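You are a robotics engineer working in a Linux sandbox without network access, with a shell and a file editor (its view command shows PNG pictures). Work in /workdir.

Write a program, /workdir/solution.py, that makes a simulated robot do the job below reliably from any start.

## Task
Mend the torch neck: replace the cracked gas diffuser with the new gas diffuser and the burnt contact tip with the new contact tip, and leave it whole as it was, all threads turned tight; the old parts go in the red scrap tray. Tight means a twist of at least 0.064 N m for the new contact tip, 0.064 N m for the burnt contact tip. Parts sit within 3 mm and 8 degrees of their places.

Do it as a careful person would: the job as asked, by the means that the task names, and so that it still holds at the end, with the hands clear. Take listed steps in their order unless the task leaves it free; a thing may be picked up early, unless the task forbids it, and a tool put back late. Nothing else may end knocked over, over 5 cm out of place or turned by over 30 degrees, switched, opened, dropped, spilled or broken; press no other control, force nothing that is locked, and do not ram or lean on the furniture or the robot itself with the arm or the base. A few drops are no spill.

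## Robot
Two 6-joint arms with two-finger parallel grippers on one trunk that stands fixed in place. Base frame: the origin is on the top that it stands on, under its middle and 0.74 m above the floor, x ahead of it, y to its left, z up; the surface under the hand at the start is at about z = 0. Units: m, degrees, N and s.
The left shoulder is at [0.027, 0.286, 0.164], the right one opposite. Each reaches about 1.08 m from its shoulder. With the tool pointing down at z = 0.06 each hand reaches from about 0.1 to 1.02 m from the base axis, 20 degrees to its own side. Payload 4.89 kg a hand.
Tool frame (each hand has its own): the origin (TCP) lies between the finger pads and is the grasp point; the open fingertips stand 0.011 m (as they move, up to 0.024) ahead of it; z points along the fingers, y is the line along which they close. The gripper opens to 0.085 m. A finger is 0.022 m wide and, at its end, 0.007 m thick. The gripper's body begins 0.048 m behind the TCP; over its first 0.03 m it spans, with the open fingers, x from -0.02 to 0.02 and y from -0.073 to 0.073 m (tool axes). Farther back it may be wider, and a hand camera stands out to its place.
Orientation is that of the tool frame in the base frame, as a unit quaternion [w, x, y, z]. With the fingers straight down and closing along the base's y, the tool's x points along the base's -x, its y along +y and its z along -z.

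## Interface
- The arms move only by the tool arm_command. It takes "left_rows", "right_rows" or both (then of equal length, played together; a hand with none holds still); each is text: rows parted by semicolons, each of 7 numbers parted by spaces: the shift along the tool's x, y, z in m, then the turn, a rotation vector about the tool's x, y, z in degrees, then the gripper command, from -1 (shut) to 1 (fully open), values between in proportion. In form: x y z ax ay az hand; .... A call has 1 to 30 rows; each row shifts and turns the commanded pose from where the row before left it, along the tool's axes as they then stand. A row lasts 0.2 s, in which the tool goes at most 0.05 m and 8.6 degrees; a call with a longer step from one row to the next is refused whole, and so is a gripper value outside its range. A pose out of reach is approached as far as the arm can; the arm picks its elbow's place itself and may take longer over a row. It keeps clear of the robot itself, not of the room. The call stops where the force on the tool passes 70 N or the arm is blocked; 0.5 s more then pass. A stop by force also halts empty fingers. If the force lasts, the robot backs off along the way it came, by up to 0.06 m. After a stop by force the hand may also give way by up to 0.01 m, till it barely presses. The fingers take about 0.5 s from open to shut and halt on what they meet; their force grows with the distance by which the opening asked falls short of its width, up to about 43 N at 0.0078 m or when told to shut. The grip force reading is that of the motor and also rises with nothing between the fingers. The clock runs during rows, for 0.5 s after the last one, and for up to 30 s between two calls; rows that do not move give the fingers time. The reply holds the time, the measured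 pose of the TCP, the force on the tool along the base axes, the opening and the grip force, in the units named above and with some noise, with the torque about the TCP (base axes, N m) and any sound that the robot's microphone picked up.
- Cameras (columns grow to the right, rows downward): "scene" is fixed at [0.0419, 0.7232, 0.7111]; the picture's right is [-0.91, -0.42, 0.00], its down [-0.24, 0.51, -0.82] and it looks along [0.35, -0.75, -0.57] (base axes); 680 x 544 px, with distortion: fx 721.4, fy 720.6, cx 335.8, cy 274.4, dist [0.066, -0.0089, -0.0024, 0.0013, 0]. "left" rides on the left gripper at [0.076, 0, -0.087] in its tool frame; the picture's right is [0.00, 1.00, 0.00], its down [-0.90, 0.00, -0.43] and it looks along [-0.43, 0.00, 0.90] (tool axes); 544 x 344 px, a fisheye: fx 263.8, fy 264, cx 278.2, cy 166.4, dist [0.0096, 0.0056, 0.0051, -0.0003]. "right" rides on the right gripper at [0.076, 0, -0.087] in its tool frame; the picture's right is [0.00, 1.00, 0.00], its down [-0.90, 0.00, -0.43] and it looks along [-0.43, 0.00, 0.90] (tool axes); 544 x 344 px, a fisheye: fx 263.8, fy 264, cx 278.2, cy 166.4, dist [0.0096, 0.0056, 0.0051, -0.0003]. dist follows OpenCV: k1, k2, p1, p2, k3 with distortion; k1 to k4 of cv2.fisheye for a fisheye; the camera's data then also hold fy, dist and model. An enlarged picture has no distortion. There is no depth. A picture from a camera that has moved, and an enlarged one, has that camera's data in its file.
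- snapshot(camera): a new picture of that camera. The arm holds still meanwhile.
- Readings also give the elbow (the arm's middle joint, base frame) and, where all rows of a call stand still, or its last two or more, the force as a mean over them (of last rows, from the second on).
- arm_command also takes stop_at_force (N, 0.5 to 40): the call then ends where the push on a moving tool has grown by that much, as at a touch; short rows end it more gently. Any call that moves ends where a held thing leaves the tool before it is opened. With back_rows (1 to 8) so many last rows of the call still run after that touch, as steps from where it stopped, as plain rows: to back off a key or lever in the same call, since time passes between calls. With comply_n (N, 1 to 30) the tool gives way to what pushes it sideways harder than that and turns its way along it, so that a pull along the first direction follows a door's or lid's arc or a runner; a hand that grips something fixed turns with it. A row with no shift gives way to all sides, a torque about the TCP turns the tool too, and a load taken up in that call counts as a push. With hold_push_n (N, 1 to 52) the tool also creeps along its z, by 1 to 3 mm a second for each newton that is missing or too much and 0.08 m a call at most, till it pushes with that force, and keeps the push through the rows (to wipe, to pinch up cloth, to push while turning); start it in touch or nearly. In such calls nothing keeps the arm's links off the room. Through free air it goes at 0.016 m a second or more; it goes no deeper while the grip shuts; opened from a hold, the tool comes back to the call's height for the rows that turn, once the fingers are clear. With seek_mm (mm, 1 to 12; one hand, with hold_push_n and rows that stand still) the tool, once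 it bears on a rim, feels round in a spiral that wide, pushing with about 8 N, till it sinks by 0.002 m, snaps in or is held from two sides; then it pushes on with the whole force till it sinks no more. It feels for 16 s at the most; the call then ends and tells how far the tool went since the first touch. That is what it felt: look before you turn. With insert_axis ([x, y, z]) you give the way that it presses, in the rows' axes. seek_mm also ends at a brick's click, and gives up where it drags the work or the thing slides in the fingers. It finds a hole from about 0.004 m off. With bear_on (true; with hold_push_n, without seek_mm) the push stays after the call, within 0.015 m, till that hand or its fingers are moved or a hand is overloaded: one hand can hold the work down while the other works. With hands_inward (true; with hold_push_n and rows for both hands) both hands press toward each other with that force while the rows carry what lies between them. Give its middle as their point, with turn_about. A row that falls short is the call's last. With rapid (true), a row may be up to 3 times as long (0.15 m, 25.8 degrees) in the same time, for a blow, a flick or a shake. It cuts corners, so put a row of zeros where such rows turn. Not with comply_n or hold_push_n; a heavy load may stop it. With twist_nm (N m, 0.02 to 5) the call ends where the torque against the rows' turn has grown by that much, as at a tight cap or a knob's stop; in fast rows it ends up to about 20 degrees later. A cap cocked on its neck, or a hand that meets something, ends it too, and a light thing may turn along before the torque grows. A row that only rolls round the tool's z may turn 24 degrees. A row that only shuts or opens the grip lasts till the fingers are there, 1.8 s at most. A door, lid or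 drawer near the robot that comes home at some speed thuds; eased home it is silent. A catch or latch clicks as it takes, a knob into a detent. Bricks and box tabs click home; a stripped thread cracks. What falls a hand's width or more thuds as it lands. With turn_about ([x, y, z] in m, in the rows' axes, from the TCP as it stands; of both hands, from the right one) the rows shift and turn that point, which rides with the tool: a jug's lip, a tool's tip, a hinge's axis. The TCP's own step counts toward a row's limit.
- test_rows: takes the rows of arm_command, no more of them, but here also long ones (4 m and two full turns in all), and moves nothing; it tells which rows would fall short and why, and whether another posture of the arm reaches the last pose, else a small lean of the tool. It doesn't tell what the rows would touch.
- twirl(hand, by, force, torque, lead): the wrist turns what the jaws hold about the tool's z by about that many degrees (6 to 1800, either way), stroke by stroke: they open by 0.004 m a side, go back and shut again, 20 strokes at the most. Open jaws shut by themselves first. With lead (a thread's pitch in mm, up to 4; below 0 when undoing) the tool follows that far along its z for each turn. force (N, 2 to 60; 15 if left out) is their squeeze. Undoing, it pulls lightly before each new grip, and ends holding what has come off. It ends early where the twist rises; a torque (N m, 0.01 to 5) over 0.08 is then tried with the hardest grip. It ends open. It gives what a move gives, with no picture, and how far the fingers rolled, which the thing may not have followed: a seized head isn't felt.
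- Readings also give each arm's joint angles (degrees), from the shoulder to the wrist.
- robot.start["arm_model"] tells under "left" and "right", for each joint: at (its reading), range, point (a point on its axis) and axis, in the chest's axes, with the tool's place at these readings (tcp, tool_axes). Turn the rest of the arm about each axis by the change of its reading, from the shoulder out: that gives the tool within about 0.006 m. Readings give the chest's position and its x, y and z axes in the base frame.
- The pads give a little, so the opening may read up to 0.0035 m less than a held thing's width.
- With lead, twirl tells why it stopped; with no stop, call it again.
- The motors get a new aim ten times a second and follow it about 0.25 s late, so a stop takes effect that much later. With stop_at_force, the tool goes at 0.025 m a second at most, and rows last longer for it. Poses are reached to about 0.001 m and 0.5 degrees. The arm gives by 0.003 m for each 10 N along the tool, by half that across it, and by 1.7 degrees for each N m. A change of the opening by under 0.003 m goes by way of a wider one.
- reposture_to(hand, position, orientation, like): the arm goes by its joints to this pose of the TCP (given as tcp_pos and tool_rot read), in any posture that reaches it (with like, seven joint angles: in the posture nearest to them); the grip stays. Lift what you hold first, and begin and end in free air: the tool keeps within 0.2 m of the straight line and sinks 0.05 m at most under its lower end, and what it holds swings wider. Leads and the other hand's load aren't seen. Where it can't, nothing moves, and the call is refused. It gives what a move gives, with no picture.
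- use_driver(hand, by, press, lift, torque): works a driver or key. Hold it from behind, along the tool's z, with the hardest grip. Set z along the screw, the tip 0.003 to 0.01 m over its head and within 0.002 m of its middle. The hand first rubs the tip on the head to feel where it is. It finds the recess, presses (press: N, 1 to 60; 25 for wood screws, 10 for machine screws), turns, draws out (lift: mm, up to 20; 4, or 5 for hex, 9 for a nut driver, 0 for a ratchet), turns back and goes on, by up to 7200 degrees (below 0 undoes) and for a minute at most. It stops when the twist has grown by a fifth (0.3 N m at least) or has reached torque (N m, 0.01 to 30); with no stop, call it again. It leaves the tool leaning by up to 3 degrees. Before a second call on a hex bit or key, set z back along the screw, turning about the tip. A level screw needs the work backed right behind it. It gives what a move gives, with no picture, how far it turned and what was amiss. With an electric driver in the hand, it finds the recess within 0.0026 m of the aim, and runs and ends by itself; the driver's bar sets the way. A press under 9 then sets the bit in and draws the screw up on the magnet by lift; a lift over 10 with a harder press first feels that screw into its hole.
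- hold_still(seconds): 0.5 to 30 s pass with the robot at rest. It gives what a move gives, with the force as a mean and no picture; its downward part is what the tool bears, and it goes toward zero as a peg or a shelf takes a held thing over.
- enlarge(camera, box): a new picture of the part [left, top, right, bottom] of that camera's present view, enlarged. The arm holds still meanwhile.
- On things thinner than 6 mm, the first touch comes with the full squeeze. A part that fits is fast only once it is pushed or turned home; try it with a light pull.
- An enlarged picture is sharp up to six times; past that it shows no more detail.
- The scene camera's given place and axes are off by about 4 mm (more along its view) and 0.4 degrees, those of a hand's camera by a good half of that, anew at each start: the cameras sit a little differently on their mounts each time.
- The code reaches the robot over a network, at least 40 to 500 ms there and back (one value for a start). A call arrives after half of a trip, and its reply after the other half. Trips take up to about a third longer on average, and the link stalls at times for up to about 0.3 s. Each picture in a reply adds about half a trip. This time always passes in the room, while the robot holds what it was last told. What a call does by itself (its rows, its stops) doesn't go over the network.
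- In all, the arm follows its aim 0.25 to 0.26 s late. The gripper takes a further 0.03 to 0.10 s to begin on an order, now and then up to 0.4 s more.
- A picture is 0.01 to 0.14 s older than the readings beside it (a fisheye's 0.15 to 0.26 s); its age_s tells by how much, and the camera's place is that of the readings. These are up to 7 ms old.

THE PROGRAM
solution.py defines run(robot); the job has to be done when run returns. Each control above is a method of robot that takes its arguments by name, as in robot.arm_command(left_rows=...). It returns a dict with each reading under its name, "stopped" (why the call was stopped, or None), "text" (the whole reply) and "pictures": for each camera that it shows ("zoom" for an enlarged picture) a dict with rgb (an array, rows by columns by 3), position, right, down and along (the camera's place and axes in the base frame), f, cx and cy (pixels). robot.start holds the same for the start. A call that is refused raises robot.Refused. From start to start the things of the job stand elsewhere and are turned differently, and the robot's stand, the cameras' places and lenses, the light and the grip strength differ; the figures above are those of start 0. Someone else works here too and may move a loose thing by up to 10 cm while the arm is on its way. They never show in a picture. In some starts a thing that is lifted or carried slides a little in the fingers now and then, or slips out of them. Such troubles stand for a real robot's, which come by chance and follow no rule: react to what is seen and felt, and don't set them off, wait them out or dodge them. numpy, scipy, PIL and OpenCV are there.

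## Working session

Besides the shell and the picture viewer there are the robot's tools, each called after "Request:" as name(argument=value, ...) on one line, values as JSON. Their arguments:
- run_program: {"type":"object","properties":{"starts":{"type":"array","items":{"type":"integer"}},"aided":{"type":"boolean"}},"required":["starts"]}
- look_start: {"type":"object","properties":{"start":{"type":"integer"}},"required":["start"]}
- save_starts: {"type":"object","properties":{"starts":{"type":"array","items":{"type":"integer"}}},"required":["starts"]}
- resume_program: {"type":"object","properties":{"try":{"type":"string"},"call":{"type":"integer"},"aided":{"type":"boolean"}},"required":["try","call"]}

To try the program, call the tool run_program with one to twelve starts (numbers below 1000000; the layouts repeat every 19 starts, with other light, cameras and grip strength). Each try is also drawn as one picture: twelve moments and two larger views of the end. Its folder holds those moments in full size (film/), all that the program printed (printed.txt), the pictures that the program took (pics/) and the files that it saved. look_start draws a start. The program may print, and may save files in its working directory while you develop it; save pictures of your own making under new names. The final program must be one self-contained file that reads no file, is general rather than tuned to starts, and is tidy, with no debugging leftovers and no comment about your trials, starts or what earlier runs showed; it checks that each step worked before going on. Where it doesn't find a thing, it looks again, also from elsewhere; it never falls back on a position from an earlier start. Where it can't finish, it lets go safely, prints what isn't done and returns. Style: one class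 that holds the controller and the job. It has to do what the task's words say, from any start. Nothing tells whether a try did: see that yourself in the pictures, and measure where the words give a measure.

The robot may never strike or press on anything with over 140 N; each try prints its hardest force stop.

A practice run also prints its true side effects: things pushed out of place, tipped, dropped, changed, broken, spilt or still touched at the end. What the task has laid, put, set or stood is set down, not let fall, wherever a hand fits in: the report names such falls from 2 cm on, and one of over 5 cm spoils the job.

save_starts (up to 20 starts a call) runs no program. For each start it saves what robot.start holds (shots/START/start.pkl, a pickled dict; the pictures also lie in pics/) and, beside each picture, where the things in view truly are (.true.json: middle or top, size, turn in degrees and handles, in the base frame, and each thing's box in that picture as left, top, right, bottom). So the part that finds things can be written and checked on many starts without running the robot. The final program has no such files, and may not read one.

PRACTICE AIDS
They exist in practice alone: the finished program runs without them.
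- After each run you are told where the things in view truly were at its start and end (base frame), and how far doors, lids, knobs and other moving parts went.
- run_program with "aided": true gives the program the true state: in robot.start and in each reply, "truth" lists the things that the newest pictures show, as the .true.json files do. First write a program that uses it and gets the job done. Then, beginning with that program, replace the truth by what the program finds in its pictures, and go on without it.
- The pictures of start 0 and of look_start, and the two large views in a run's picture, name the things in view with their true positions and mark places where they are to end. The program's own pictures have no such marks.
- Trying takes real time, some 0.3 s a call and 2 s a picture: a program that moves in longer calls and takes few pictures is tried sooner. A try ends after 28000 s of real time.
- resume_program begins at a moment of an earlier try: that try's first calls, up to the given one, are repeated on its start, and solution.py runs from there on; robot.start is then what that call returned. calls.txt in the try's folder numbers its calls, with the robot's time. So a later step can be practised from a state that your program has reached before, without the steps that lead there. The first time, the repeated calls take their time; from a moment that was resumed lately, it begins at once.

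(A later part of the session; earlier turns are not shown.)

```bash
cd /workdir; sed -n 272,395p src/c_class.py
```

```text
        for heading in (60, 0):
            tool = backed(hand_pose(middle, heading, -25), 0.04 + 0.8 * length_of(part.shape))
            self.approach([[turned(tool, a * UP, middle)] for a in (0, 30, -30, 60)])
            view = self.picture(middle + 0.005 * UP, 0.02 + 0.5 * length_of(part.shape))
            normal = unit((view.pose[:3, 3] - middle) * [1, 1, 0])
            pose = self.match(view, part, guesses, 0.012, (0.03, 0.03, 3, FIXED, FIXED, 8), normal=normal)
            if pose is not None and np.linalg.norm(pose[:2, 3] - self.collar[:2]) < 0.003:
                return pose
        return None

    def sight_in_hand(self):
        """See how the held part sits in the fingers by now; tells whether it showed.

        Depth shows poorly, so the part counts as slid or tilted only if it clearly is.
        """
        shape, tool = self.held.shape, self.tool()
        known, axes, pads = tool @ self.hold, tool[:3, :3], placed(tool, UP * shape.ahead * MM)
        middle = middle_of(shape, known)
        view = self.picture(middle, 0.012 + 0.55 * length_of(shape))
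        view.gripper = tool
        guesses = [turned(shifted(known, slide * axes[:, 2]), tilt * axes[:, 1], pads)
                   for slide in np.arange(-0.01, 0.55 * length_of(shape), 0.01) for tilt in range(-24, 25, 4)]
        seen = self.match(view, self.held, guesses, 0.007, (1, 0.5, 3, FIXED, 4, FIXED), axes, axes[:, 0])
        if seen is None:
            return False
        level = back_project(view, project(view, middle_of(shape, seen)), middle, axes[:, 2])
        has_slid = np.linalg.norm(level - middle) > 0.002
        centre, depth = (middle_of(shape, seen), 3) if has_slid else (level, FIXED)
        straight, tilted = (
            fit([view], shape, shifted(pose, centre - middle_of(shape, pose)), (1, 0.5, depth, FIXED, tilt, FIXED), axes)
            for pose, tilt in ((known, FIXED), (seen, 4)))
        has_tilted = angle_between(tilted.pose[:3, 2], known[:3, 2]) > 3.5 and tilted.support > straight.support + 0.06
        self.hold = np.linalg.inv(tool) @ (tilted if has_tilted else straight).pose
        return True

    def find(self, part, views=None):
        """Search for a part whose place isn't known: on the torch, then all over the table."""
        expected = self.mishaps[-1][:3, 3] if self.mishaps else self.collar
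        if views is None:
            part.pose = self.sight_on_torch(part)
        for _ in range(3):
            if part.pose is not None:
                return
            spots = likely_spots(views or self.survey(), self.table, part, self.obstacles(), expected, 6)
            views = None
            for point in spots:
                if part.pose is None and self.overlook(point, needed=False):
                    part.pose = self.sight_resting(part, point, 0.01 + 0.4 * length_of(part.shape))
        if part.pose is None:
            raise RuntimeError(f"the {part.name} is nowhere to be seen")

    def find_tray(self):
        """Look down at the tray until two looks agree on its place."""
        for _ in range(5):
            before = self.tray
            if before is not None and self.overlook(before[:3, 3], 0.25, needed=False):
                self.tray = self.spot([self.picture()], TRAY)
                if self.tray is not None and distance(self.tray, before) < 0.012:
                    return
            if self.tray is None or self.tray is before:
                self.survey()
        raise RuntimeError("the scrap tray is nowhere to be seen")

    def find_torch(self, views):
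        """Find the stand, and the end of it over which the nozzle is."""
        stand = self.spot(views, STAND)
        if stand is None:
            raise RuntimeError("the torch is nowhere to be seen")
        ends = [stand, stand @ pose_of(axes=turn(180 * UP))]
        necks = [pose_of(placed(end, NECK_ON_STAND)) for end in ends]
        centre = stand[:3, 3] + 0.15 * UP
        self.overlook(centre, 0.27)
        pose = self.match(self.picture(centre, 0.08), self.nozzle, necks, 0.015, (3, 3, 0.1, FIXED, FIXED, FIXED))
        if pose is None:
            raise RuntimeError("the gas nozzle doesn't show on the torch")
        self.stand = ends[int(distance(pose, necks[1]) < distance(pose, necks[0]))]
        self.nozzle.pose = pose

    def calibrate(self):
        """See the nozzle from all round, which gives both the torch's axis and the camera's mount."""
        guess, upright = self.nozzle.pose, (3, 3, 5, FIXED, FIXED, FIXED)
        top = placed(guess, UP * length_of(NOZZLE))
        views, rows, shifts = [], [0.1 * np.eye(6)], [np.zeros(6)]
        for heading, lean, away in CALIBRATION_VIEWS:
            options = [[backed(hand_pose(top, heading + a, lean), away + more)]
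                       for more in (0, 0.03) for a in (0, 25, -25, 50, -50)]
            if not self.approach(options, needed=False):
                continue
            view = self.picture(top - 0.015 * UP, 0.036)
            pose = self.match(view, self.nozzle, [backed(guess, z) for z in (-0.008, 0, 0.008)], 0.015, upright)
            if pose is not None:
                views.append(view)
                rows.append(np.hstack([np.eye(3), -view.pose[:3, :3] @ view.aim[:3, :3].T]))
                shifts.append(pose[:3, 3] - guess[:3, 3])
        if len(views) < 3:
            raise RuntimeError("the gas nozzle doesn't show well enough to measure it")
        shift = np.linalg.lstsq(np.vstack(rows), np.concatenate(shifts), rcond=None)[0]
        found = fit(views, NOZZLE, shifted(guess, shift[:3]), upright, mount=self.mount @ pose_of(shift[3:]))
        if found.support < LEAST_SUPPORT:
            raise RuntimeError("the views of the gas nozzle don't agree")
        self.mount, self.collar = found.mount, found.pose[:3, 3]
        self.stand = shifted(self.stand, self.collar - placed(self.stand, NECK_ON_STAND))
        for part in (self.nozzle, self.old_tip, self.old_diffuser):
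            part.pose = self.home_of(part)

    # Handling

    def home_of(self, part):
        return pose_of(self.collar + UP * part.shape.seat * MM, self.stand[:3, :3])

    def is_on_torch(self, part):
        return (part.pose is not None and part.pose[2, 3] > COLLAR_HEIGHT / 2
                and np.linalg.norm(part.pose[:2, 3] - self.collar[:2]) < 0.005)

    def is_in_tray(self, part):
        return (part.pose is not None and self.tray is not None and not self.is_on_torch(part)
                and lies_within(self.tray, 0.052, 0.037, middle_of(part.shape, part.pose)))

    def torch_top(self):
        """The height over the collar of the highest thing on the torch."""
        return max([STEM_TOP] + [part.pose[2, 3] + length_of(part.shape) - self.collar[2]
                                 for part in self.parts if self.is_on_torch(part)])

    def foot_height(self):
```

```bash
cd /workdir; cat src/a_model.py
```

```text
"""Mend a welding torch neck: swap its gas diffuser and contact tip, then refit the gas nozzle.

The right arm does the work and sees with its own camera, which it calibrates on the nozzle.
Poses are 4 x 4 matrices in the base frame; lengths are in metres unless marked as mm.
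"""
from collections import namedtuple
from itertools import product
from types import SimpleNamespace

import cv2
import numpy as np
from scipy.spatial.distance import cdist
from scipy.spatial.transform import Rotation

MM = 0.001
UP = np.array([0.0, 0.0, 1.0])

# ---------------------------------------------------------------------------------- the things

# A turned part in its own frame (z along its axis from its foot, mm): outer and inner profile and
# the circles that show as edges, all as (z, radius); its hexagon as (z low, z high, across flats);
# its width between the fingers; the height at which it is gripped, and how far ahead of the TCP
# that point then lies; the height of its foot over the torch's collar when it is home.
Shape = namedtuple("Shape", "outer bore rings hexagon width grip ahead seat")
NOZZLE = Shape(((0, 12.55), (53, 12.55), (77, 9.9)), ((0, 9.8), (53, 9.8), (77, 8)),
               ((0, 12.55), (0, 9.8), (7.2, 12.55), (19.2, 12.55), (77, 9.9), (77, 8)),
               None, 25, 40, 12, 0)
DIFFUSER = Shape(((0, 9), (0.5, 9.4), (21.5, 9.4), (22, 9)),
                 ((0, 7.1), (0.6, 6.4), (21.4, 6.4), (22, 7.1)),
                 ((0.5, 9.4), (0.6, 6.4), (21.5, 9.4), (21.4, 6.4)), None, 19, 11, 18, 22)
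TIP = Shape(((0, 4), (6.1, 4), (6.1, 5.7), (28.5, 5.7), (36.8, 3.25)), ((0, 0), (36.8, 0)),
            ((0, 4), (20.5, 5.7), (36.8, 3.25), (36.8, 0.65)), (6.1, 20.5, 12.9), 13, 14, 19, 38.3)
COLLAR_HEIGHT = 0.113
STEM_TOP = 0.0444
THREAD_MOUTH = 0.0427
NOZZLE_BINDS = 0.015
THREAD_PITCH_MM = 1.25
TIGHTENING_TORQUE = 0.15
TRAY_FLOOR = 0.004

# Colours as log ratios to the table's (red to green, blue to green, brightness), and their spread.
Colour = namedtuple("Colour", "tone spread")
TEAL = Colour((-0.40, 0.20, -0.35), (0.16, 0.14, 0.5))
BLUE = Colour((-0.60, 0.60, -0.40), (0.25, 0.22, 0.5))
RED = Colour((0.95, 0.10, -0.60), (0.40, 0.18, 0.7))
PAPER = Colour((-0.02, 0.04, 0.45), (0.10, 0.10, 0.25))
COPPER = Colour((0.45, -0.30, -0.50), (0.18, 0.16, 0.6))
WHITE = Colour((-0.02, 0.04, 0.05), (0.08, 0.08, 0.6))
BURNT = Colour((0.22, -0.01, -1.10), (0.14, 0.10, 0.4))
SCORCHED = Colour((0.10, -0.07, -0.55), (0.09, 0.09, 0.3))


def grid(xs, ys, zs, value):
    """Rows of x, y, z (given in mm) and a value, for every combination."""
    return np.array([(x * MM, y * MM, z * MM, value) for x, y, z in product(xs, ys, zs)])


def border(half_x, half_y, z, value, spacing=20):
    """Rows as from grid, along the sides of a level rectangle."""
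    xs, ys = (np.linspace(-half, half, int(2 * half / spacing) + 2) for half in (half_x, half_y))
    return np.vstack([grid(xs, ys[[0, -1]], [z], value), grid(xs[[0, -1]], ys, [z], value)])


def plate_probes(half_x, half_y, z):
    return np.vstack([border(half_x - 3, half_y - 3, z, 1), border(half_x + 4, half_y + 4, z, -1)])


# The larger things, each in its own frame on the table. Probes are points that have the colour (1)
# or lack it (-1); the body is a set of balls (x, y, z, radius) that the hand keeps off.
Fixture = namedtuple("Fixture", "colour probes turns body")
NECK_ON_STAND = np.array([0.0, 0.0385, COLLAR_HEIGHT])
STAND = Fixture(TEAL, plate_probes(40, 77.5, 8), range(0, 180, 2), np.vstack([
    grid(range(-40, 41, 5), np.arange(-77.5, 78, 5), [8], 0),
    grid([-30, 30], [-67, 66], [8], 7 * MM),
    grid(range(-20, 21, 10), [-56, -46, -36], range(15, 56, 10), 8 * MM),
    grid([0], range(-78, -25, 10), [34], 17 * MM),
    *[grid([0], [50 * np.sin(a) - 11.5], [84 - 50 * np.cos(a)], 11 * MM)
      for a in np.linspace(-0.1, np.pi / 2, 14)],
    grid([0], [38.5], range(94, 108, 4), 13 * MM),
    grid([0], [38.5], range(112, 125, 4), 10 * MM)]))
STEM = grid([0], [38.5], range(128, 153, 4), 8 * MM)
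TRAY = Fixture(RED, plate_probes(60, 45, 26), range(0, 180, 4),
               np.vstack([border(58, 43, z, 3 * MM, 5) for z in (12, 24)]))
PEG_PLATE = Fixture(BLUE, plate_probes(45, 45, 12), range(0, 90, 3), np.vstack([
    grid(range(-45, 46, 5), range(-45, 46, 5), [12], 0),
    grid([-28, 28], [-28, 28], [12], 6.5 * MM), grid([0], [0], [11], 6 * MM)]))
LEAFLET = Fixture(PAPER, np.vstack([
    grid([6], range(-200, 201, 25), [0], 1), grid([-8], range(-200, 201, 25), [0], -1),
    *[grid([z * 0.364], [-y, y], [z], value)
      for z in (0, 60, 120, 180) for y, value in ((203, 1), (218, -1))]]),
    range(-60, 61, 2), np.vstack([
        grid([z * 0.364, 193 - z * 0.364], range(-210, 211, 15), [z], 8 * MM) for z in range(0, 271, 15)]))

# ----------------------------------------------------------------------------------- the robot

OPEN = 0.085
FINGERTIPS = 0.024
ARM_BASES = {"left": np.array([0.06, 0.42, 0.0]), "right": np.array([0.06, -0.42, 0.0])}
TRUNK = np.vstack([
    grid([0], [0], [0, 25], 0.055), grid(range(-100, 61, 8), [-10, 0, 10], [88], 0.013),
    *[grid([10 - z / 10], [0], [z], 0.022) for z in range(60, 700, 15)],
    grid([60], [-420, 420], [0, 60, 120], 0.1)])
FAR_LIMIT = grid([740], range(-600, 701, 100), range(0, 701, 100), 0.1)
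WRIST_BEHIND_TCP = 0.242
WRIST_LINK = 0.1
WRIST_SIDEWAYS = 0.134
ROWS_ABOVE_FINGERS = 185
SURVEY_STATIONS = ((0.30, -0.15, 0), (0.33, -0.14, 90), (0.30, 0.15, 0), (0.33, 0.20, 90))
SURVEY_HEIGHT = 0.42
CALIBRATION_VIEWS = ((140, 0, 0.045), (50, 22, 0.07), (50, -30, 0.06), (-40, 0, 0.045))
CLEARANCE = 0.012
SLIDE_ALLOWANCE = 0.025
LEAST_SUPPORT = 0.48
FIXED = 0.001
CELL = 0.003
TABLE = np.stack(np.meshgrid(np.arange(-0.03, 0.7, CELL), np.arange(-0.5, 0.5, CELL), [0.0]), -1)[:, :, 0]


def hand_boxes(opening):
    """Boxes round the hand with a margin (tool frame): lower corners and upper corners."""
    half = opening / 2 / MM
    boxes = np.array([
        (-12, 12, half + 8.5, 17, 24.5), (-13, 13, half + 15, -14, 18), (-18, 18, half + 31, -36, -14),
        (-24, 24, min(half + 46, 78), -56, -35), (-24, 24, 68 + half / 4, -100, -55),
        (-43, 43, 43, -200, -95), (38, 102, 26, -130, -78), (-59, -30, 22, -125, -79)]) * MM
    return boxes[:, [0, 2, 3]] * [1, -1, 1], boxes[:, [1, 2, 4]]


# ------------------------------------------------------------------------------------ geometry

def unit(v):
    v = np.asarray(v, float)
    return v / np.maximum(np.linalg.norm(v, axis=-1, keepdims=True), 1e-12)


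def turn(vector):
    """The rotation matrix of a rotation vector in degrees."""
    return cv2.Rodrigues(np.radians(np.asarray(vector, float)))[0]


def turn_of(matrix):
    """The rotation vector, in degrees, of a rotation matrix."""
    return Rotation.from_matrix(matrix).as_rotvec(degrees=True)


def wrapped(angle, period=360):
    return (angle + period / 2) % period - period / 2


def bearing(vector):
    return np.degrees(np.arctan2(vector[1], vector[0]))


def angle_between(a, b):
    return np.degrees(np.arccos(np.clip(a @ b, -1, 1)))


def pose_of(position=(0, 0, 0), axes=np.eye(3)):
    pose = np.eye(4)
    pose[:3, :3], pose[:3, 3] = axes, position
    return pose


def placed(pose, points):
    return np.asarray(points, float) @ pose[:3, :3].T + pose[:3, 3]


def shifted(pose, by):
    return pose_of(pose[:3, 3] + by, pose[:3, :3])


def backed(pose, distance):
    return shifted(pose, -distance * pose[:3, 2])


def raised(pose, z):
    """A pose of the right tool lifted to at least z, and drawn in to where the arm reaches up there."""
    rise = max(0, z - pose[2, 3])
    wrist = backed(pose, WRIST_BEHIND_TCP)[:3, 3] + rise * UP - ARM_BASES["right"]
    excess = max(0, np.hypot(*wrist[:2]) + 0.5 * wrist[2] - 1.05) if rise else 0
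    return shifted(pose, rise * UP - excess * unit(wrist * [1, 1, 0]))


def turned(pose, vector, about):
    """The pose turned by a rotation vector (base axes, degrees) about a point."""
    return pose_of(about - turn(vector) @ about, turn(vector)) @ pose


def distance(a, b):
    return np.linalg.norm(a[:3, 3] - b[:3, 3])


def length_of(shape):
    return shape.outer[-1][0] * MM


def middle_of(shape, pose):
    return placed(pose, UP * length_of(shape) / 2)


def is_standing(pose):
    return abs(pose[2, 2]) > 0.8


def balls_of(shape, pose):
    """A part as a row of balls (x, y, z, radius)."""
    radius = shape.width / 2 * MM
    heights = np.linspace(0.6 * radius, length_of(shape) - 0.6 * radius, 7)
    return np.column_stack([placed(pose, heights[:, None] * UP), np.full(7, 1.1 * radius)])


def resting_poses(shape, point):
    """The ways in which a part can stand or lie with its middle over a point of a level surface."""
    poses = [pose_of(point, turn(a * UP)) for a in range(0, 60, 12 if shape.hexagon else 60)]
    for a in np.arange(0, 180 if shape is DIFFUSER else 360, 0.25 / length_of(shape)):
        axes = turn(a * UP) @ turn([0, 90, 0]) @ turn(30 * UP)
        poses.append(backed(pose_of(point + UP * shape.width / 2 * MM, axes), length_of(shape) / 2))
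    return poses


def hand_pose(position, heading, lean=0):
    """The tool pointing down. At heading 0 its camera faces the robot; a lean below 0 lowers it."""
    return pose_of(position, turn(heading * UP) @ turn([0, 180 + lean, 0]))


def pan_of(tool):
    """The angle of the right arm's first joint at a pose of the tool."""
    wrist = (backed(tool, WRIST_BEHIND_TCP)[:3, 3] - ARM_BASES["right"])[:2]
    return bearing(wrist) - np.degrees(np.arcsin(min(1, WRIST_SIDEWAYS / np.linalg.norm(wrist))))


def heading_of(tool):
    """The tool's heading, counted on the side on which the last joint has its range."""
    pan = pan_of(tool)
    return pan + wrapped(bearing(tool[:3, 1]) - 90 - pan)


def wrist_balls(tool):
    """The right arm's wrist joints as balls (x, y, z, radius)."""
    sideways = turn(pan_of(tool) * UP)[:, 1]
    outer = backed(tool, WRIST_BEHIND_TCP)[:3, 3]
    inner = outer - WRIST_LINK * unit(np.cross(tool[:3, 2], sideways))
    centres = [outer, (outer + inner) / 2, *(inner - k * WRIST_SIDEWAYS * sideways for k in (0, 0.5, 1.05))]
    return np.column_stack([centres, np.full(len(centres), 0.06)])


def between(start, goal, step):
    """Poses on the straight way to goal, at most step and 8 degrees apart."""
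    spin = (heading_of(goal) - heading_of(start)) * UP
    rest = turn_of(turn(-spin) @ goal[:3, :3] @ start[:3, :3].T)
    count = int(max(distance(start, goal) / step, (np.linalg.norm(spin) + np.linalg.norm(rest)) / 8)) + 1
    return [pose_of((1 - t) * start[:3, 3] + t * goal[:3, 3], turn(t * spin) @ turn(t * rest) @ start[:3, :3])
            for t in np.arange(1, count + 1) / count]


def rows_through(poses, opening):
    """The rows that lead from the first pose through the others."""
    steps = [np.linalg.inv(a) @ b for a, b in zip(poses, poses[1:])]
    grip = np.clip(2 * opening / OPEN - 1, -1, 1)
    return ";".join(" ".join(f"{v:.6f}" for v in (*step[:3, 3], *turn_of(step[:3, :3]), grip))
                    for step in steps)


def gaps(tool, opening, obstacles, *loads):
    """The room round each box of the hand, the wrist and the loads (balls); below 0 is a collision."""
    low, high = hand_boxes(opening)
    local = placed(np.linalg.inv(tool), obstacles[:, :3])[:, None]
    outside = np.maximum(low - local, local - high)
    away = np.linalg.norm(np.maximum(outside, 0), axis=2) + np.minimum(outside.max(2), 0)
    over_table = tool[2, 3] + np.minimum(low * tool[2, :3], high * tool[2, :3]).sum(1)
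    room = list(np.minimum((away - obstacles[:, 3:]).min(0), over_table))
    for balls in (wrist_balls(tool), *loads):
        apart = cdist(balls[:, :3], obstacles[:, :3]) - obstacles[:, 3]
        room.append((np.minimum(apart.min(1), balls[:, 2]) - balls[:, 3]).min())
    return np.array(room)


def sight_gap(eye, point, obstacles):
    """How far the line from an eye to a point keeps off the obstacles."""
    line = np.linspace(point, eye, 60)[2:]
    return (cdist(line, obstacles[:, :3]) - obstacles[:, 3]).min()


def grasp_on(shape, pose, heading, lean):
    """The tool's pose round a part, its fingertips off the surface now and once the part stands."""
    tool = backed(hand_pose(placed(pose, UP * shape.grip * MM), heading, lean), shape.ahead * MM)
    axis, foot = (tool @ hold_on(shape, pose, tool))[:3, 2:].T
    floor = foot[2] if is_standing(pose) else middle_of(shape, pose)[2] - shape.width / 2 * MM
    tips = np.array([[-0.011, 0, FINGERTIPS], [0.011, 0, FINGERTIPS]])
    tool = shifted(tool, UP * max(0, max(floor, 0) + 0.002 - placed(tool, tips)[:, 2].min()))
    return shifted(tool, axis * max(0, 0.004 - ((placed(tool, tips) - foot) @ axis).min()))


def standoff_of(shape, pose, tool):
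    """The tool drawn back along its axis until its fingertips are well clear of a part."""
    balls = balls_of(shape, np.linalg.inv(tool) @ pose)
    return backed(tool, 0.033 - (balls[:, 2] - balls[:, 3]).min())


def skew_of(hold):
    """The angle between the tool's axis and that of a part, given in the tool's frame."""
    return angle_between(-UP, hold[:3, 2])


def hold_on(shape, pose, tool):
    """A part's pose in the tool's frame; the diffuser, alike at both ends, has its top toward the tool."""
    hold = np.linalg.inv(tool) @ pose
    if shape is DIFFUSER and hold[2, 2] > 0:
        return hold @ pose_of(UP * length_of(shape), turn([180, 0, 0]))
    return hold


def clamped(shape, hold):
    """A part's pose in the tool's frame once the fingers have centred it and turned it into line."""
    axis, middle = hold[:3, 2], middle_of(shape, hold)
    in_line = unit(axis * [1, 0, 1])
    return shifted(turned(hold, unit(np.cross(axis, in_line)) * angle_between(axis, in_line), middle),
                   middle * [0, -1, 0])


def lies_within(pose, half_x, half_y, point):
    """Whether a point is over a rectangle in the frame of a pose."""
    return bool(np.all(np.abs(placed(np.linalg.inv(pose), point)[:2]) < [half_x, half_y]))


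def lowest_of(shape, pose):
    """The height of a part's lowest point."""
    return min(pose[2, 3] + (z * pose[2, 2] - radius * np.hypot(*pose[:2, 2])) * MM for z, radius in shape.outer)
```

```bash
cd /workdir; cat src/b_vision.py; cat dev.sh; cat src/shim.py
```

```text
# -------------------------------------------------------------------------------------- vision

def camera_of(picture):
    axes = np.column_stack([picture[k] for k in ("right", "down", "along")])
    return pose_of(picture["position"], Rotation.from_matrix(axes).as_matrix())


def make_view(picture, camera, mount):
    """A picture with its geometry; mount is the camera's true pose relative to the nominal one."""
    aim = np.linalg.inv(camera) @ camera_of(picture)
    fisheye = np.asarray(picture["dist"], float) if picture.get("model") == "fisheye" else None
    rgb = np.asarray(picture["rgb"], np.float32)[:None if fisheye is None else ROWS_ABOVE_FINGERS]
    return SimpleNamespace(
        camera=camera, aim=aim, pose=camera @ mount @ aim, rgb=rgb, smooth=cv2.GaussianBlur(rgb, (0, 0), 1.0),
        focal=np.array([picture["f"], picture.get("fy", picture["f"])], float),
        centre=np.array([picture["cx"], picture["cy"]], float), fisheye=fisheye, gripper=None)


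def project(view, points):
    """Pixel coordinates of points in the base frame."""
    local = (np.asarray(points, float) - view.pose[:3, 3]) @ view.pose[:3, :3]
    if view.fisheye is None:
        return local[..., :2] / np.maximum(local[..., 2:], 1e-6) * view.focal + view.centre
    angle = np.arctan2(np.linalg.norm(local[..., :2], axis=-1), local[..., 2])
    bent = angle * np.polyval([*view.fisheye[::-1], 1.0], np.minimum(angle, 1.5) ** 2)
    return unit(local[..., :2]) * bent[..., None] * view.focal + view.centre


def back_project(view, pixel, point, normal):
    """Where a pixel's ray in an enlarged picture meets the plane through point with that normal."""
    eye, ray = view.pose[:3, 3], view.pose[:3, :3] @ [*((pixel - view.centre) / view.focal), 1]
    return eye + ray * ((point - eye) @ normal) / (ray @ normal)


def pixels_per_mm(view, point):
    return view.focal[0] * MM / max((point - view.pose[:3, 3]) @ view.pose[:3, 2], 0.02)


def sample(image, pixels):
    """An image's values at pixel coordinates (rows by columns by 2)."""
    return cv2.remap(image, np.asarray(pixels, np.float32), None, cv2.INTER_LINEAR,
                     borderMode=cv2.BORDER_REPLICATE)


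def in_picture(view, pixels):
    return np.all((pixels >= 2) & (pixels < np.array(view.rgb.shape[1::-1]) - 3), axis=-1)


def tone_of(rgb, table):
    red, green, blue = np.moveaxis(np.log((rgb + 2) / (table + 2)), -1, 0)
    return np.stack([red - green, blue - green, (red + green + blue) / 3], -1).astype(np.float32)


def likeness(tone, colour):
    """How much tones resemble a colour, from 0 to 1."""
    return np.exp(-0.5 * (((tone - colour.tone) / colour.spread) ** 2).sum(-1)).astype(np.float32)


def from_above(views, images, height):
    """The mean of the views' images over the table's cells, as if all lay at that height."""
    total = count = 0
    for view, image in zip(views, images):
        pixels = project(view, TABLE + height * UP)
        seen = in_picture(view, pixels) & (np.linalg.norm(pixels - view.centre, axis=-1) < view.focal[0])
        total, count = total + sample(image, pixels) * seen, count + seen
    return (total / np.maximum(count, 1)).astype(np.float32)


def scan(views, table, fixture):
    """Where a fixture stands, and how well the views agree with that (1 at best)."""
    images = [np.minimum(4 * likeness(tone_of(v.rgb, table), fixture.colour), 2) - 1 for v in views]
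    pad = int(np.linalg.norm(fixture.probes[:, :2], axis=1).max() / CELL) + 2
    maps = {z: np.pad(from_above(views, images, z), pad) for z in set(fixture.probes[:, 2])}
    rows, columns = TABLE.shape[:2]
    found = []
    for angle in fixture.turns:
        cells = np.rint(fixture.probes[:, :3] @ turn(angle * UP).T / CELL).astype(int) + pad
        score = sum(maps[z][v:v + rows, u:u + columns] * np.float32(sign)
                    for (u, v, _), (z, sign) in zip(cells, fixture.probes[:, 2:]))
        _, best, _, (u, v) = cv2.minMaxLoc(score)
        found.append((pose_of(TABLE[v, u], turn(angle * UP)), best / len(cells)))
    return max(found, key=lambda item: item[1])


def material(shape, points):
    """Which points (the part's frame, mm) lie within the part."""
    z, radius = points[..., 2], np.linalg.norm(points[..., :2], axis=-1)
    outer = np.interp(z, *np.transpose(shape.outer))
    if shape.hexagon:
        low, high, flats = shape.hexagon
        off_flat = np.arctan2(points[..., 1], points[..., 0]) % (np.pi / 3) - np.pi / 6
        outer = np.where((z > low + 0.1) & (z < high - 0.1), flats / 2 / np.cos(off_flat), outer)
    bore = np.interp(z, *np.transpose(shape.bore))
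    return ((z > 0.1) & (z < shape.outer[-1][0] - 0.1) & (radius < outer - 0.1)
            & ((radius > bore + 0.1) | (bore == 0)))


def on_circle(z, radius, angle):
    return np.stack([radius * np.cos(angle), radius * np.sin(angle), z + 0 * angle], -1)


def outline(shape, eye, step):
    """Points and tangents of the edges that show from eye (the part's frame, mm)."""
    points, tangents = [], []

    def line(a, b):
        count = max(1, int(np.linalg.norm(b - a) / step))
        points.append(a + (np.arange(count)[:, None] + 0.5) / count * (b - a))
        tangents.append(np.tile(unit(b - a), (count, 1)))

    for z, radius in shape.rings:
        angles = np.linspace(0, 2 * np.pi, max(8, int(2 * np.pi * radius / step)), endpoint=False)
        points.append(on_circle(z, radius, angles))
        tangents.append(on_circle(0, 1, angles + np.pi / 2))
    for (z0, r0), (z1, r1) in zip(shape.outer, shape.outer[1:]):
        if z1 - z0 > 2:
            cosine = (r0 + (r1 - r0) / (z1 - z0) * (eye[2] - z0)) / max(np.hypot(*eye[:2]), 1e-6)
            for side in (-1, 1) if abs(cosine) < 1 else ():
                angle = np.arctan2(eye[1], eye[0]) + side * np.arccos(cosine)
                line(on_circle(z0, r0, angle), on_circle(z1, r1, angle))
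    if shape.hexagon:
        *heights, flats = shape.hexagon
        lower, upper = (on_circle(z, flats / np.sqrt(3), np.arange(7) * np.pi / 3) for z in heights)
        for k in range(6):
            line(lower[k], lower[k + 1])
            line(upper[k], upper[k + 1])
            line(lower[k], upper[k])
    points, tangents = np.concatenate(points), np.concatenate(tangents)
    along_sight = np.r_[0.3, 0.6, 1:12, 12:length_of(shape) / MM + 5:2.5]
    seen = ~material(shape, points[:, None] + unit(eye - points)[:, None] * along_sight[:, None]).any(1)
    return points[seen], tangents[seen]


def drawn_edges(view, shape, pose, step):
    """A part's visible edge points in its own frame and in pixels, and their normals in pixels.

    Of a part in the gripper, the edges next to the finger pads are left out.
    """
    points, tangents = outline(shape, placed(np.linalg.inv(pose), view.pose[:3, 3]) / MM, step)
    if view.gripper is not None:
        free = np.abs(points @ pose[:3, :3].T @ view.gripper[:3, 1]) < shape.width / 2 - 1.6
        points, tangents = points[free], tangents[free]
    pixels = project(view, placed(pose, points * MM))
    along = unit(project(view, placed(pose, (points + 0.1 * tangents) * MM)) - pixels)
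    return points * MM, pixels, along[:, ::-1] * [1, -1]


def nearest_edges(view, pixels, normals, reach):
    """For each point, the offset along its normal to the likeliest edge, and that edge's weight."""
    steps = np.arange(-int(reach) - 3, int(reach) + 4.0)
    track = pixels[:, None] + normals[:, None] * steps[:, None]
    sideways = 1.5 * normals[:, None, ::-1] * [1, -1]
    left, centre, right = (sample(view.smooth, track + k * sideways) for k in (-1, 0, 1))
    slope = np.linalg.norm(np.gradient((left + centre + right) / 3, axis=1), axis=2)
    peaks = (slope >= np.roll(slope, 1, 1)) & (slope > np.roll(slope, -1, 1))
    peaks &= slope > 0.5 * np.linalg.norm(left - right, axis=2)
    strength = np.maximum(slope * peaks - 0.8, 0)
    strength /= strength + 3.0
    best = np.argmax((strength * np.exp(-(steps / reach) ** 2))[:, 1:-1], 1) + 1
    rows = np.arange(len(best))
    a, b, c = (slope[rows, best + k] for k in (-1, 0, 1))
    offsets = steps[best] + np.clip(0.5 * (c - a) / np.maximum(2 * b - a - c, 1e-6), -0.5, 0.5)
    return offsets, strength[rows, best] * in_picture(view, pixels)


def support_in(view, shape, pose):
    """The share of a part's edges that a view shows."""
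    reach = max(0.6 * pixels_per_mm(view, middle_of(shape, pose)), 3.0)
    offsets, weights = nearest_edges(view, *drawn_edges(view, shape, pose, 0.7)[1:], reach)
    return np.mean(weights * np.exp(-(offsets / (0.6 * reach)) ** 2 / 2))


def fit(views, shape, pose, freedom, basis=np.eye(3), mount=None):
    """Pull a part's model onto the edges in some views; gives its pose and its support.

    freedom: how far it may shift (mm) and turn (degrees) along the axes of basis. Given a first
    guess of the camera's mount, that is estimated too.
    """
    spread = np.array([*freedom, *(() if mount is None else (2.5, 2.5, 5, 0.25, 0.25, 0.25))], float)
    middle = middle_of(shape, pose)

    def solved(x):
        x = x * spread
        true_mount = None if mount is None else mount @ pose_of(x[6:9] * MM, turn(x[9:]))
        for view in () if mount is None else views:
            view.pose = view.camera @ true_mount @ view.aim
        spin = basis @ x[3:6]
        if not shape.hexagon:
            spin -= pose[:3, 2] * (pose[:3, 2] @ spin)
        return shifted(turned(pose, spin, middle), basis @ x[:3] * MM), true_mount

    def misfit(x):
        now, _ = solved(x)
        return np.concatenate([((project(view, placed(now, points)) - edges) * normals).sum(1) / span
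                               for view, points, edges, normals, span in matches])

    x = np.zeros(len(spread))
    for window in (1.3, 1.0, 0.75, 0.55, 0.4, 0.3, 0.3, 0.3):
        now, _ = solved(x)
        matches, weights = [], []
        for view in views:
            points, pixels, normals = drawn_edges(view, shape, now, 0.7)
            reach = max(window * pixels_per_mm(view, middle), 2.0)
            offsets, weight = nearest_edges(view, pixels, normals, reach)
            matches.append((view, points, pixels + normals * offsets[:, None], normals, reach / 2))
            weights.append(weight)
        weights = np.concatenate(weights)
        for _ in range(2):
            error = misfit(x)
            jacobian = np.column_stack([(misfit(x + 1e-3 * d) - error) / 1e-3 for d in np.eye(len(x))])
            weighted = jacobian.T * weights / (1 + error ** 2) ** 2
            x = x - np.linalg.solve(weighted @ jacobian + np.eye(len(x)), weighted @ error + x)
    now, true_mount = solved(x)
    support = np.mean([support_in(view, shape, now) for view in views])
    return SimpleNamespace(pose=now, support=support, mount=true_mount)


def edge_maps(view, shrink):
    """For eight directions, how well each pixel of the shrunken picture lies on such an edge."""
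    small = cv2.resize(view.rgb, None, fx=shrink, fy=shrink, interpolation=cv2.INTER_AREA)
    dy, dx = np.gradient(cv2.GaussianBlur(small, (0, 0), 0.8), axis=(0, 1))
    slopes = [np.linalg.norm(dx * np.cos(a) + dy * np.sin(a), axis=2) for a in np.arange(8) * np.pi / 8]
    strengths = [np.maximum(slopes[k] - 1.3 * slopes[k - 4] - 1.0, 0) for k in range(8)]
    return [cv2.GaussianBlur((s / (s + 6.0)).astype(np.float32), (0, 0), 0.7) for s in strengths]


def hunt(view, shape, guesses, reach, normal=UP, keep=4):
    """Slide guessed poses within a plane by up to reach; gives those that cover most edges."""
    scale = pixels_per_mm(view, middle_of(shape, guesses[0]))
    shrink = min(1.0, 1 / (0.45 * scale))
    span = int(reach / MM * scale * shrink) + 1
    pad = 2 * span + 2
    maps = [np.pad(m, pad) for m in edge_maps(view, shrink)]
    limit = np.array(maps[0].shape[::-1]) - span - 1
    found = []
    for pose in guesses:
        _, pixels, normals = drawn_edges(view, shape, pose, 1.5)
        cells = np.clip(np.rint((pixels + 0.5) * shrink - 0.5).astype(int) + pad, span, limit)
        bins = np.rint(np.arctan2(normals[:, 1], normals[:, 0]) / (np.pi / 8)).astype(int) % 8
        score = sum(maps[k][v - span:v + span + 1, u - span:u + span + 1] for (u, v), k in zip(cells, bins))
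        _, best, _, where = cv2.minMaxLoc(score / len(cells))
        middle = middle_of(shape, pose)
        pixel = project(view, middle) + (np.array(where) - span) / shrink
        found.append((best, shifted(pose, back_project(view, pixel, middle, normal) - middle)))
    return [pose for _, pose in sorted(found, key=lambda item: -item[0])[:keep]]


def tone_at(view, table, shape, pose):
    """The tone that a picture shows where a part would be."""
    heights, angles = np.meshgrid(np.linspace(0.15, 0.95, 12) * length_of(shape) / MM, np.arange(24) / 3.8)
    points = on_circle(heights, 0.85 * np.interp(heights, *np.transpose(shape.outer)), angles)
    return np.median(tone_of(sample(view.smooth, project(view, placed(pose, points * MM))), table), (0, 1))


def unmasked(view, solids):
    """A picture of ones, with zeros where balls (x, y, z, radius) are in front."""
    mask = np.ones(view.rgb.shape[:2], np.float32)
    radii = 1.4 * view.focal[0] * solids[:, 3] / np.linalg.norm(solids[:, :3] - view.pose[:3, 3], axis=1)
    for pixel, radius in zip(np.rint(project(view, solids[:, :3])).astype(int), np.rint(radii).astype(int)):
        if radius > 1:
            cv2.circle(mask, pixel.tolist(), int(radius), 0, -1)
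    return mask


def likely_spots(views, table, part, solids, expected, count):
    """Points over the table where the views show a round patch of a part's size and hue, best first."""
    size, images, masks = part.shape.width * 0.4, [], [unmasked(view, solids) for view in views]
    for view, mask in zip(views, masks):
        ground = cv2.medianBlur(view.rgb.astype(np.uint8), 2 * int(1.6 * size) + 1).astype(np.float32)
        contrast = np.abs(np.log((view.rgb + 10) / (ground + 10))).max(2)
        tones = [tone_of(np.maximum(view.rgb + k * (view.rgb - ground), 0), table) for k in (0, 0.3, 0.7)]
        hue = np.max([likeness(tone * [1, 1, 0] + UP * part.colour.tone, part.colour) for tone in tones], 0)
        patch = cv2.GaussianBlur(hue * np.clip(contrast / 0.15 - 0.3, 0, 1) * mask, (0, 0), 0.5 * size)
        (yy, xy), (_, xx) = (np.gradient(slope) for slope in np.gradient(patch))
        flattest_bend = -(xx + yy) / 2 - np.hypot((xx - yy) / 2, xy)
        images.append(size * np.sqrt(np.maximum(flattest_bend, 0)) * mask)
    plan = from_above(views, images, 0.018) / np.maximum(from_above(views, masks, 0.018), 0.6)
    plan *= 1 + np.exp(-(np.linalg.norm((TABLE - expected)[..., :2], axis=2) / 0.25) ** 2)
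    rows, columns = np.nonzero((plan == cv2.dilate(plan, np.ones((13, 13)))) & (plan > 0.2))
    best = np.argsort(-plan[rows, columns])[:count]
    return list(TABLE[rows[best], columns[best]])
cat src/a_model.py src/b_vision.py src/c_class.py > core.py
cat core.py src/shim.py $1 > solution.py
python3 -m py_compile solution.py


# ---- dev shim
import re, builtins, pickle, time, traceback, sys
np.set_printoptions(precision=4, suppress=True, linewidth=200)
_f = open('out.txt', 'w')
_LOG = []
def log(*a): builtins.print(*a, file=_f, flush=True)
def print(*a): log('##', *a); builtins.print(*a)
def f1(v, n=1): return '[' + ' '.join('%.*f' % (n, x) for x in v) + ']'
_fit, _match = fit, TorchMender.match
_last = []
def fit(*a, **k):
    r = _fit(*a, **k); _last.append(r); return r
class Dev(TorchMender):
    n = 0
    T = {}
    def call(s, control, **a):
        who = [f.name for f in traceback.extract_stack()[:-1] if f.name not in ('call', 'play', 'follow', 'run', 'mend', 'persevere', '<lambda>', '<module>', '_dcall') and hasattr(TorchMender, f.name)]
        r = super().call(control, **a); s.n += 1
        for t in r.get('truth', []): s.T[t['name']] = t
        if control == 'test_rows':
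            if 'every row' not in r['text']: log(s.n, 'test_rows', r['text'][:160].replace('\n', ' '))
        elif control in ('snapshot', 'enlarge'):
            c = dict(list(r['pictures'].values())[0]); c['png'] = cv2.imencode('.jpg', c.pop('rgb')[..., ::-1], [cv2.IMWRITE_JPEG_QUALITY, 97])[1]
            _LOG.append(dict(tag='/'.join(who), n=s.n, cam=c, truth=r.get('truth', []), tool=s.tool(), mount=s.mount, camera=s.tool() @ s.camera, table=s.table, w=s.state['right_gripper_width'], fits=[]))
        elif control != 'hold_still':
            t = s.tool()
            log(s.n, '%.0f' % r['time_s'], '/'.join(who[-3:]), f1(t[:3, 3] * 1000), 'h%.0f l%.0f' % (heading_of(t), angle_between(-UP, t[:3, 2])), 'F', f1(r['right_force']), 'Tz %.2f' % r['right_wrist_torque'][2], 'w %.1f' % (r['right_gripper_width'] * 1000),
                ('foot %.1f' % (s.foot_height() * 1000)) if s.held else '', re.sub(r'stopped in row (\d+) .right hand.: the force on the tool changed by.*', r'STOP\1', r['stopped'] or '')[:120], r.get('heard') or '', r.get('fingers rolled') or '', ('SEEK ' + ' | '.join(l for l in r['text'].split('\n') if not l.startswith(('time_s','left_','right_','chest')))) if 'seek_mm' in a else '')
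        return r
    def match(s, view, part, guesses, *a, **k):
        _last.clear(); t0 = time.time()
        p = _match(s, view, part, guesses, *a, **k)
        b = max(_last, key=lambda r: r.support); t = s.T.get(part.name)
        tone = tone_at(view, s.table, part.shape, b.pose)
        e = ''
        if t and 'centre' in t: e = 'err ' + f1((middle_of(part.shape, b.pose) - t['centre']) * 1000) + ' tilt %s' % t.get('tilt')
        log('   MATCH', len(_LOG) - 1, part.name, 'OK' if p is not None else 'FAIL', 'sup', f1([r.support for r in _last], 2), f1(middle_of(part.shape, b.pose) * 1000), 'tilt %.1f' % angle_between(UP, b.pose[:3, 2]), 'tone', f1(tone, 2), e, '%.1fs' % (time.time() - t0))
        _LOG[-1]['fits'].append((part.name, b.pose, b.support, p is not None, guesses, a, k))
        return p
    def sight_in_hand(s):
        h0 = s.hold.copy(); ok = super().sight_in_hand()
        log('   HOLD', s.held.name, ok, f1(middle_of(s.held.shape, h0) * 1000), '->', f1(middle_of(s.held.shape, s.hold) * 1000), 'skew %.1f' % skew_of(s.hold))
        return ok
    def calibrate(s):
        super().calibrate(); log("NEWSCAN"); log('   CALIB', f1(s.collar * 1000), f1(s.mount[:3, 3] * 1000), f1(turn_of(s.mount[:3, :3]), 2), 'sup %.2f' % _last[-1].support)
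    def spot(s, views, fixture):
        pose, score = scan(views, s.table, fixture); log('   SCAN', fixture.colour.tone, f1(pose[:2, 3] * 1000), '%.0f' % bearing(pose[:3, 0]), '%.2f' % score)
        return pose if score > 0.3 else None
def run(robot):
    d = Dev(robot); t0 = time.time()
    try:
        d.mend()
    except Exception:
        print(traceback.format_exc())
    print('calls', d.n, 'pics', len(_LOG), 'time', d.state['time_s'], 'real %.0f' % (time.time() - t0))
    pickle.dump(_LOG, open('log.pkl', 'wb'))
```

```bash
cd /workdir; sh dev.sh; cp core.py solution.py; cp -r src src_032; python3 -m py_compile solution.py; wc solution.py; grep -n "stop\|blocked\|70\b" runs/031_start251/out.txt | head -30; ls runs/031_start251
```

```text
 1299  8050 65405 solution.py
14:   MATCH 5 gas nozzle OK sup [0.70 0.33 0.70] [275.1 49.1 154.0] tilt 0.0 tone [0.36 -0.22 -0.58] err [0.1 -0.9 2.0] tilt 0 0.7s
28:44 58 overlook/approach/move [270.1 38.0 243.3] h-30 l0 F [-0.4 0.0 -0.5] Tz 0.00 w 85.3     
49:70 101 take/pick_up/move [280.4 -159.7 85.3] h-30 l0 F [0.0 0.6 -1.5] Tz 0.00 w 24.7 foot -80.6    
131:   MATCH 27 new contact tip FAIL sup [0.60 0.59 0.60 0.60] [275.7 50.1 170.2] tilt 0.0 tone [0.19 -0.03 -1.00] err [56.7 -30.9 162.2] tilt 104 0.5s
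133:   MATCH 28 new contact tip FAIL sup [0.60 0.60 0.60 0.60] [275.7 50.1 170.2] tilt 0.0 tone [0.19 -0.03 -1.09] err [56.7 -30.9 162.2] tilt 104 1.3s
136:193 281 survey/approach/move [270.4 100.0 419.7] h-25 l12 F [-0.2 -0.3 0.4] Tz 0.01 w 30.0     
167:253 352 overlook/approach/move [561.3 -113.1 247.4] h60 l15 F [-0.9 -0.5 0.5] Tz 0.01 w 30.0  stopped in row 3 (right hand): the force on the tool passed its limit at 70 N (the readings are from after the stop); th   
168:## Trouble: stopped in row 3 (right hand): the force on the tool passed its limit at 70 N (the readings are from after the stop); the commanded pose is now the measured one
174:   MATCH 45 new contact tip FAIL sup [0.58 0.58 0.58 0.58] [275.7 50.1 170.2] tilt 0.0 tone [0.20 -0.02 -1.10] err [56.7 -30.9 162.2] tilt 104 0.7s
179:276 382 survey/approach/move [270.4 100.8 419.3] h-25 l12 F [1.0 -0.5 0.4] Tz -0.02 w 39.8     
210:   MATCH 62 new contact tip FAIL sup [0.25 0.24 0.22 0.25] [246.7 64.2 7.1] tilt 90.0 tone [-0.28 0.15 -0.70] err [27.7 -16.8 -0.9] tilt 104 1.0s
219:   MATCH 65 new contact tip FAIL sup [0.56 0.56 0.50 0.56] [275.7 50.1 170.2] tilt 0.0 tone [0.20 -0.02 -1.22] err [56.7 -30.9 162.2] tilt 104 0.4s
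227:   SCAN (-0.6, 0.6, -0.4) [276.0 241.0] 0 0.70
280:470 613 back_away/set_fingers [218.4 -156.5 228.4] h90 l15 F [0.7 -0.1 0.2] Tz -0.04 w 60.2     
283:   MATCH 94 new contact tip FAIL sup [0.58 0.58 0.49 0.51] [275.7 50.1 170.2] tilt 0.0 tone [0.19 -0.02 -1.06] err [56.7 -30.9 162.2] tilt 104 0.7s
285:   MATCH 95 new contact tip FAIL sup [0.58 0.58 0.59 0.59] [275.7 50.2 170.1] tilt 0.0 tone [0.19 -0.03 -1.18] err [56.7 -30.8 162.1] tilt 104 0.7s
286:481 627 survey/approach/move [270.8 -199.6 420.8] h-25 l12 F [-0.2 -0.1 0.8] Tz -0.03 w 60.2     
288:489 636 survey/approach/move [270.7 101.0 420.9] h-25 l12 F [0.6 -0.3 0.3] Tz -0.02 w 60.2     
291:   SCAN (-0.6, 0.6, -0.4) [276.0 241.0] 0 0.70
303:517 670 survey/approach/move [302.4 -149.5 420.5] h-0 l12 F [0.5 -0.3 -0.4] Tz -0.01 w 60.2     
329:   MATCH 116 new contact tip FAIL sup [0.24 0.22 0.25 0.21] [248.5 65.4 7.1] tilt 90.0 tone [-0.34 0.15 -0.70] err [29.5 -15.6 -0.9] tilt 104 1.1s
330:570 733 overlook/approach/move [203.1 -125.5 241.1] h90 l0 F [-0.3 0.4 -0.4] Tz 0.02 w 60.0     
339:586 750 back_away/set_fingers [247.6 -98.8 227.8] h60 l15 F [0.2 0.2 0.5] Tz 0.02 w 70.1     
340:587 754 back_away/press [254.5 -90.3 287.9] h60 l15 F [0.2 0.4 -0.8] Tz 0.01 w 70.1     
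341:589 756 sight_on_torch/approach/move [261.1 26.4 233.9] h60 l25 F [0.3 -0.3 0.5] Tz 0.03 w 70.1     
342:   MATCH 121 new contact tip FAIL sup [0.58 0.58 0.50 0.57] [275.7 50.1 170.1] tilt 0.0 tone [0.19 -0.02 -1.12] err [56.7 -30.9 162.1] tilt 104 1.8s
343:593 760 sight_on_torch/approach/move [245.9 51.8 233.2] h-0 l25 F [0.4 0.3 0.3] Tz 0.01 w 70.1     
344:   MATCH 122 new contact tip FAIL sup [0.59 0.59 0.40 0.59] [275.7 50.1 170.1] tilt 0.0 tone [0.19 -0.02 -1.11] err [56.7 -30.9 162.1] tilt 104 1.7s
345:597 764 survey/approach/move [270.3 -199.3 419.6] h-25 l12 F [-0.1 -0.4 0.4] Tz 0.03 w 70.1     
346:601 769 survey/approach/move [301.4 -189.1 418.9] h65 l12 F [0.2 -0.1 -0.2] Tz 0.01 w 70.1     
calls.txt
film
film.png
log.pkl
out.txt
pics
printed.txt
solution.py
```

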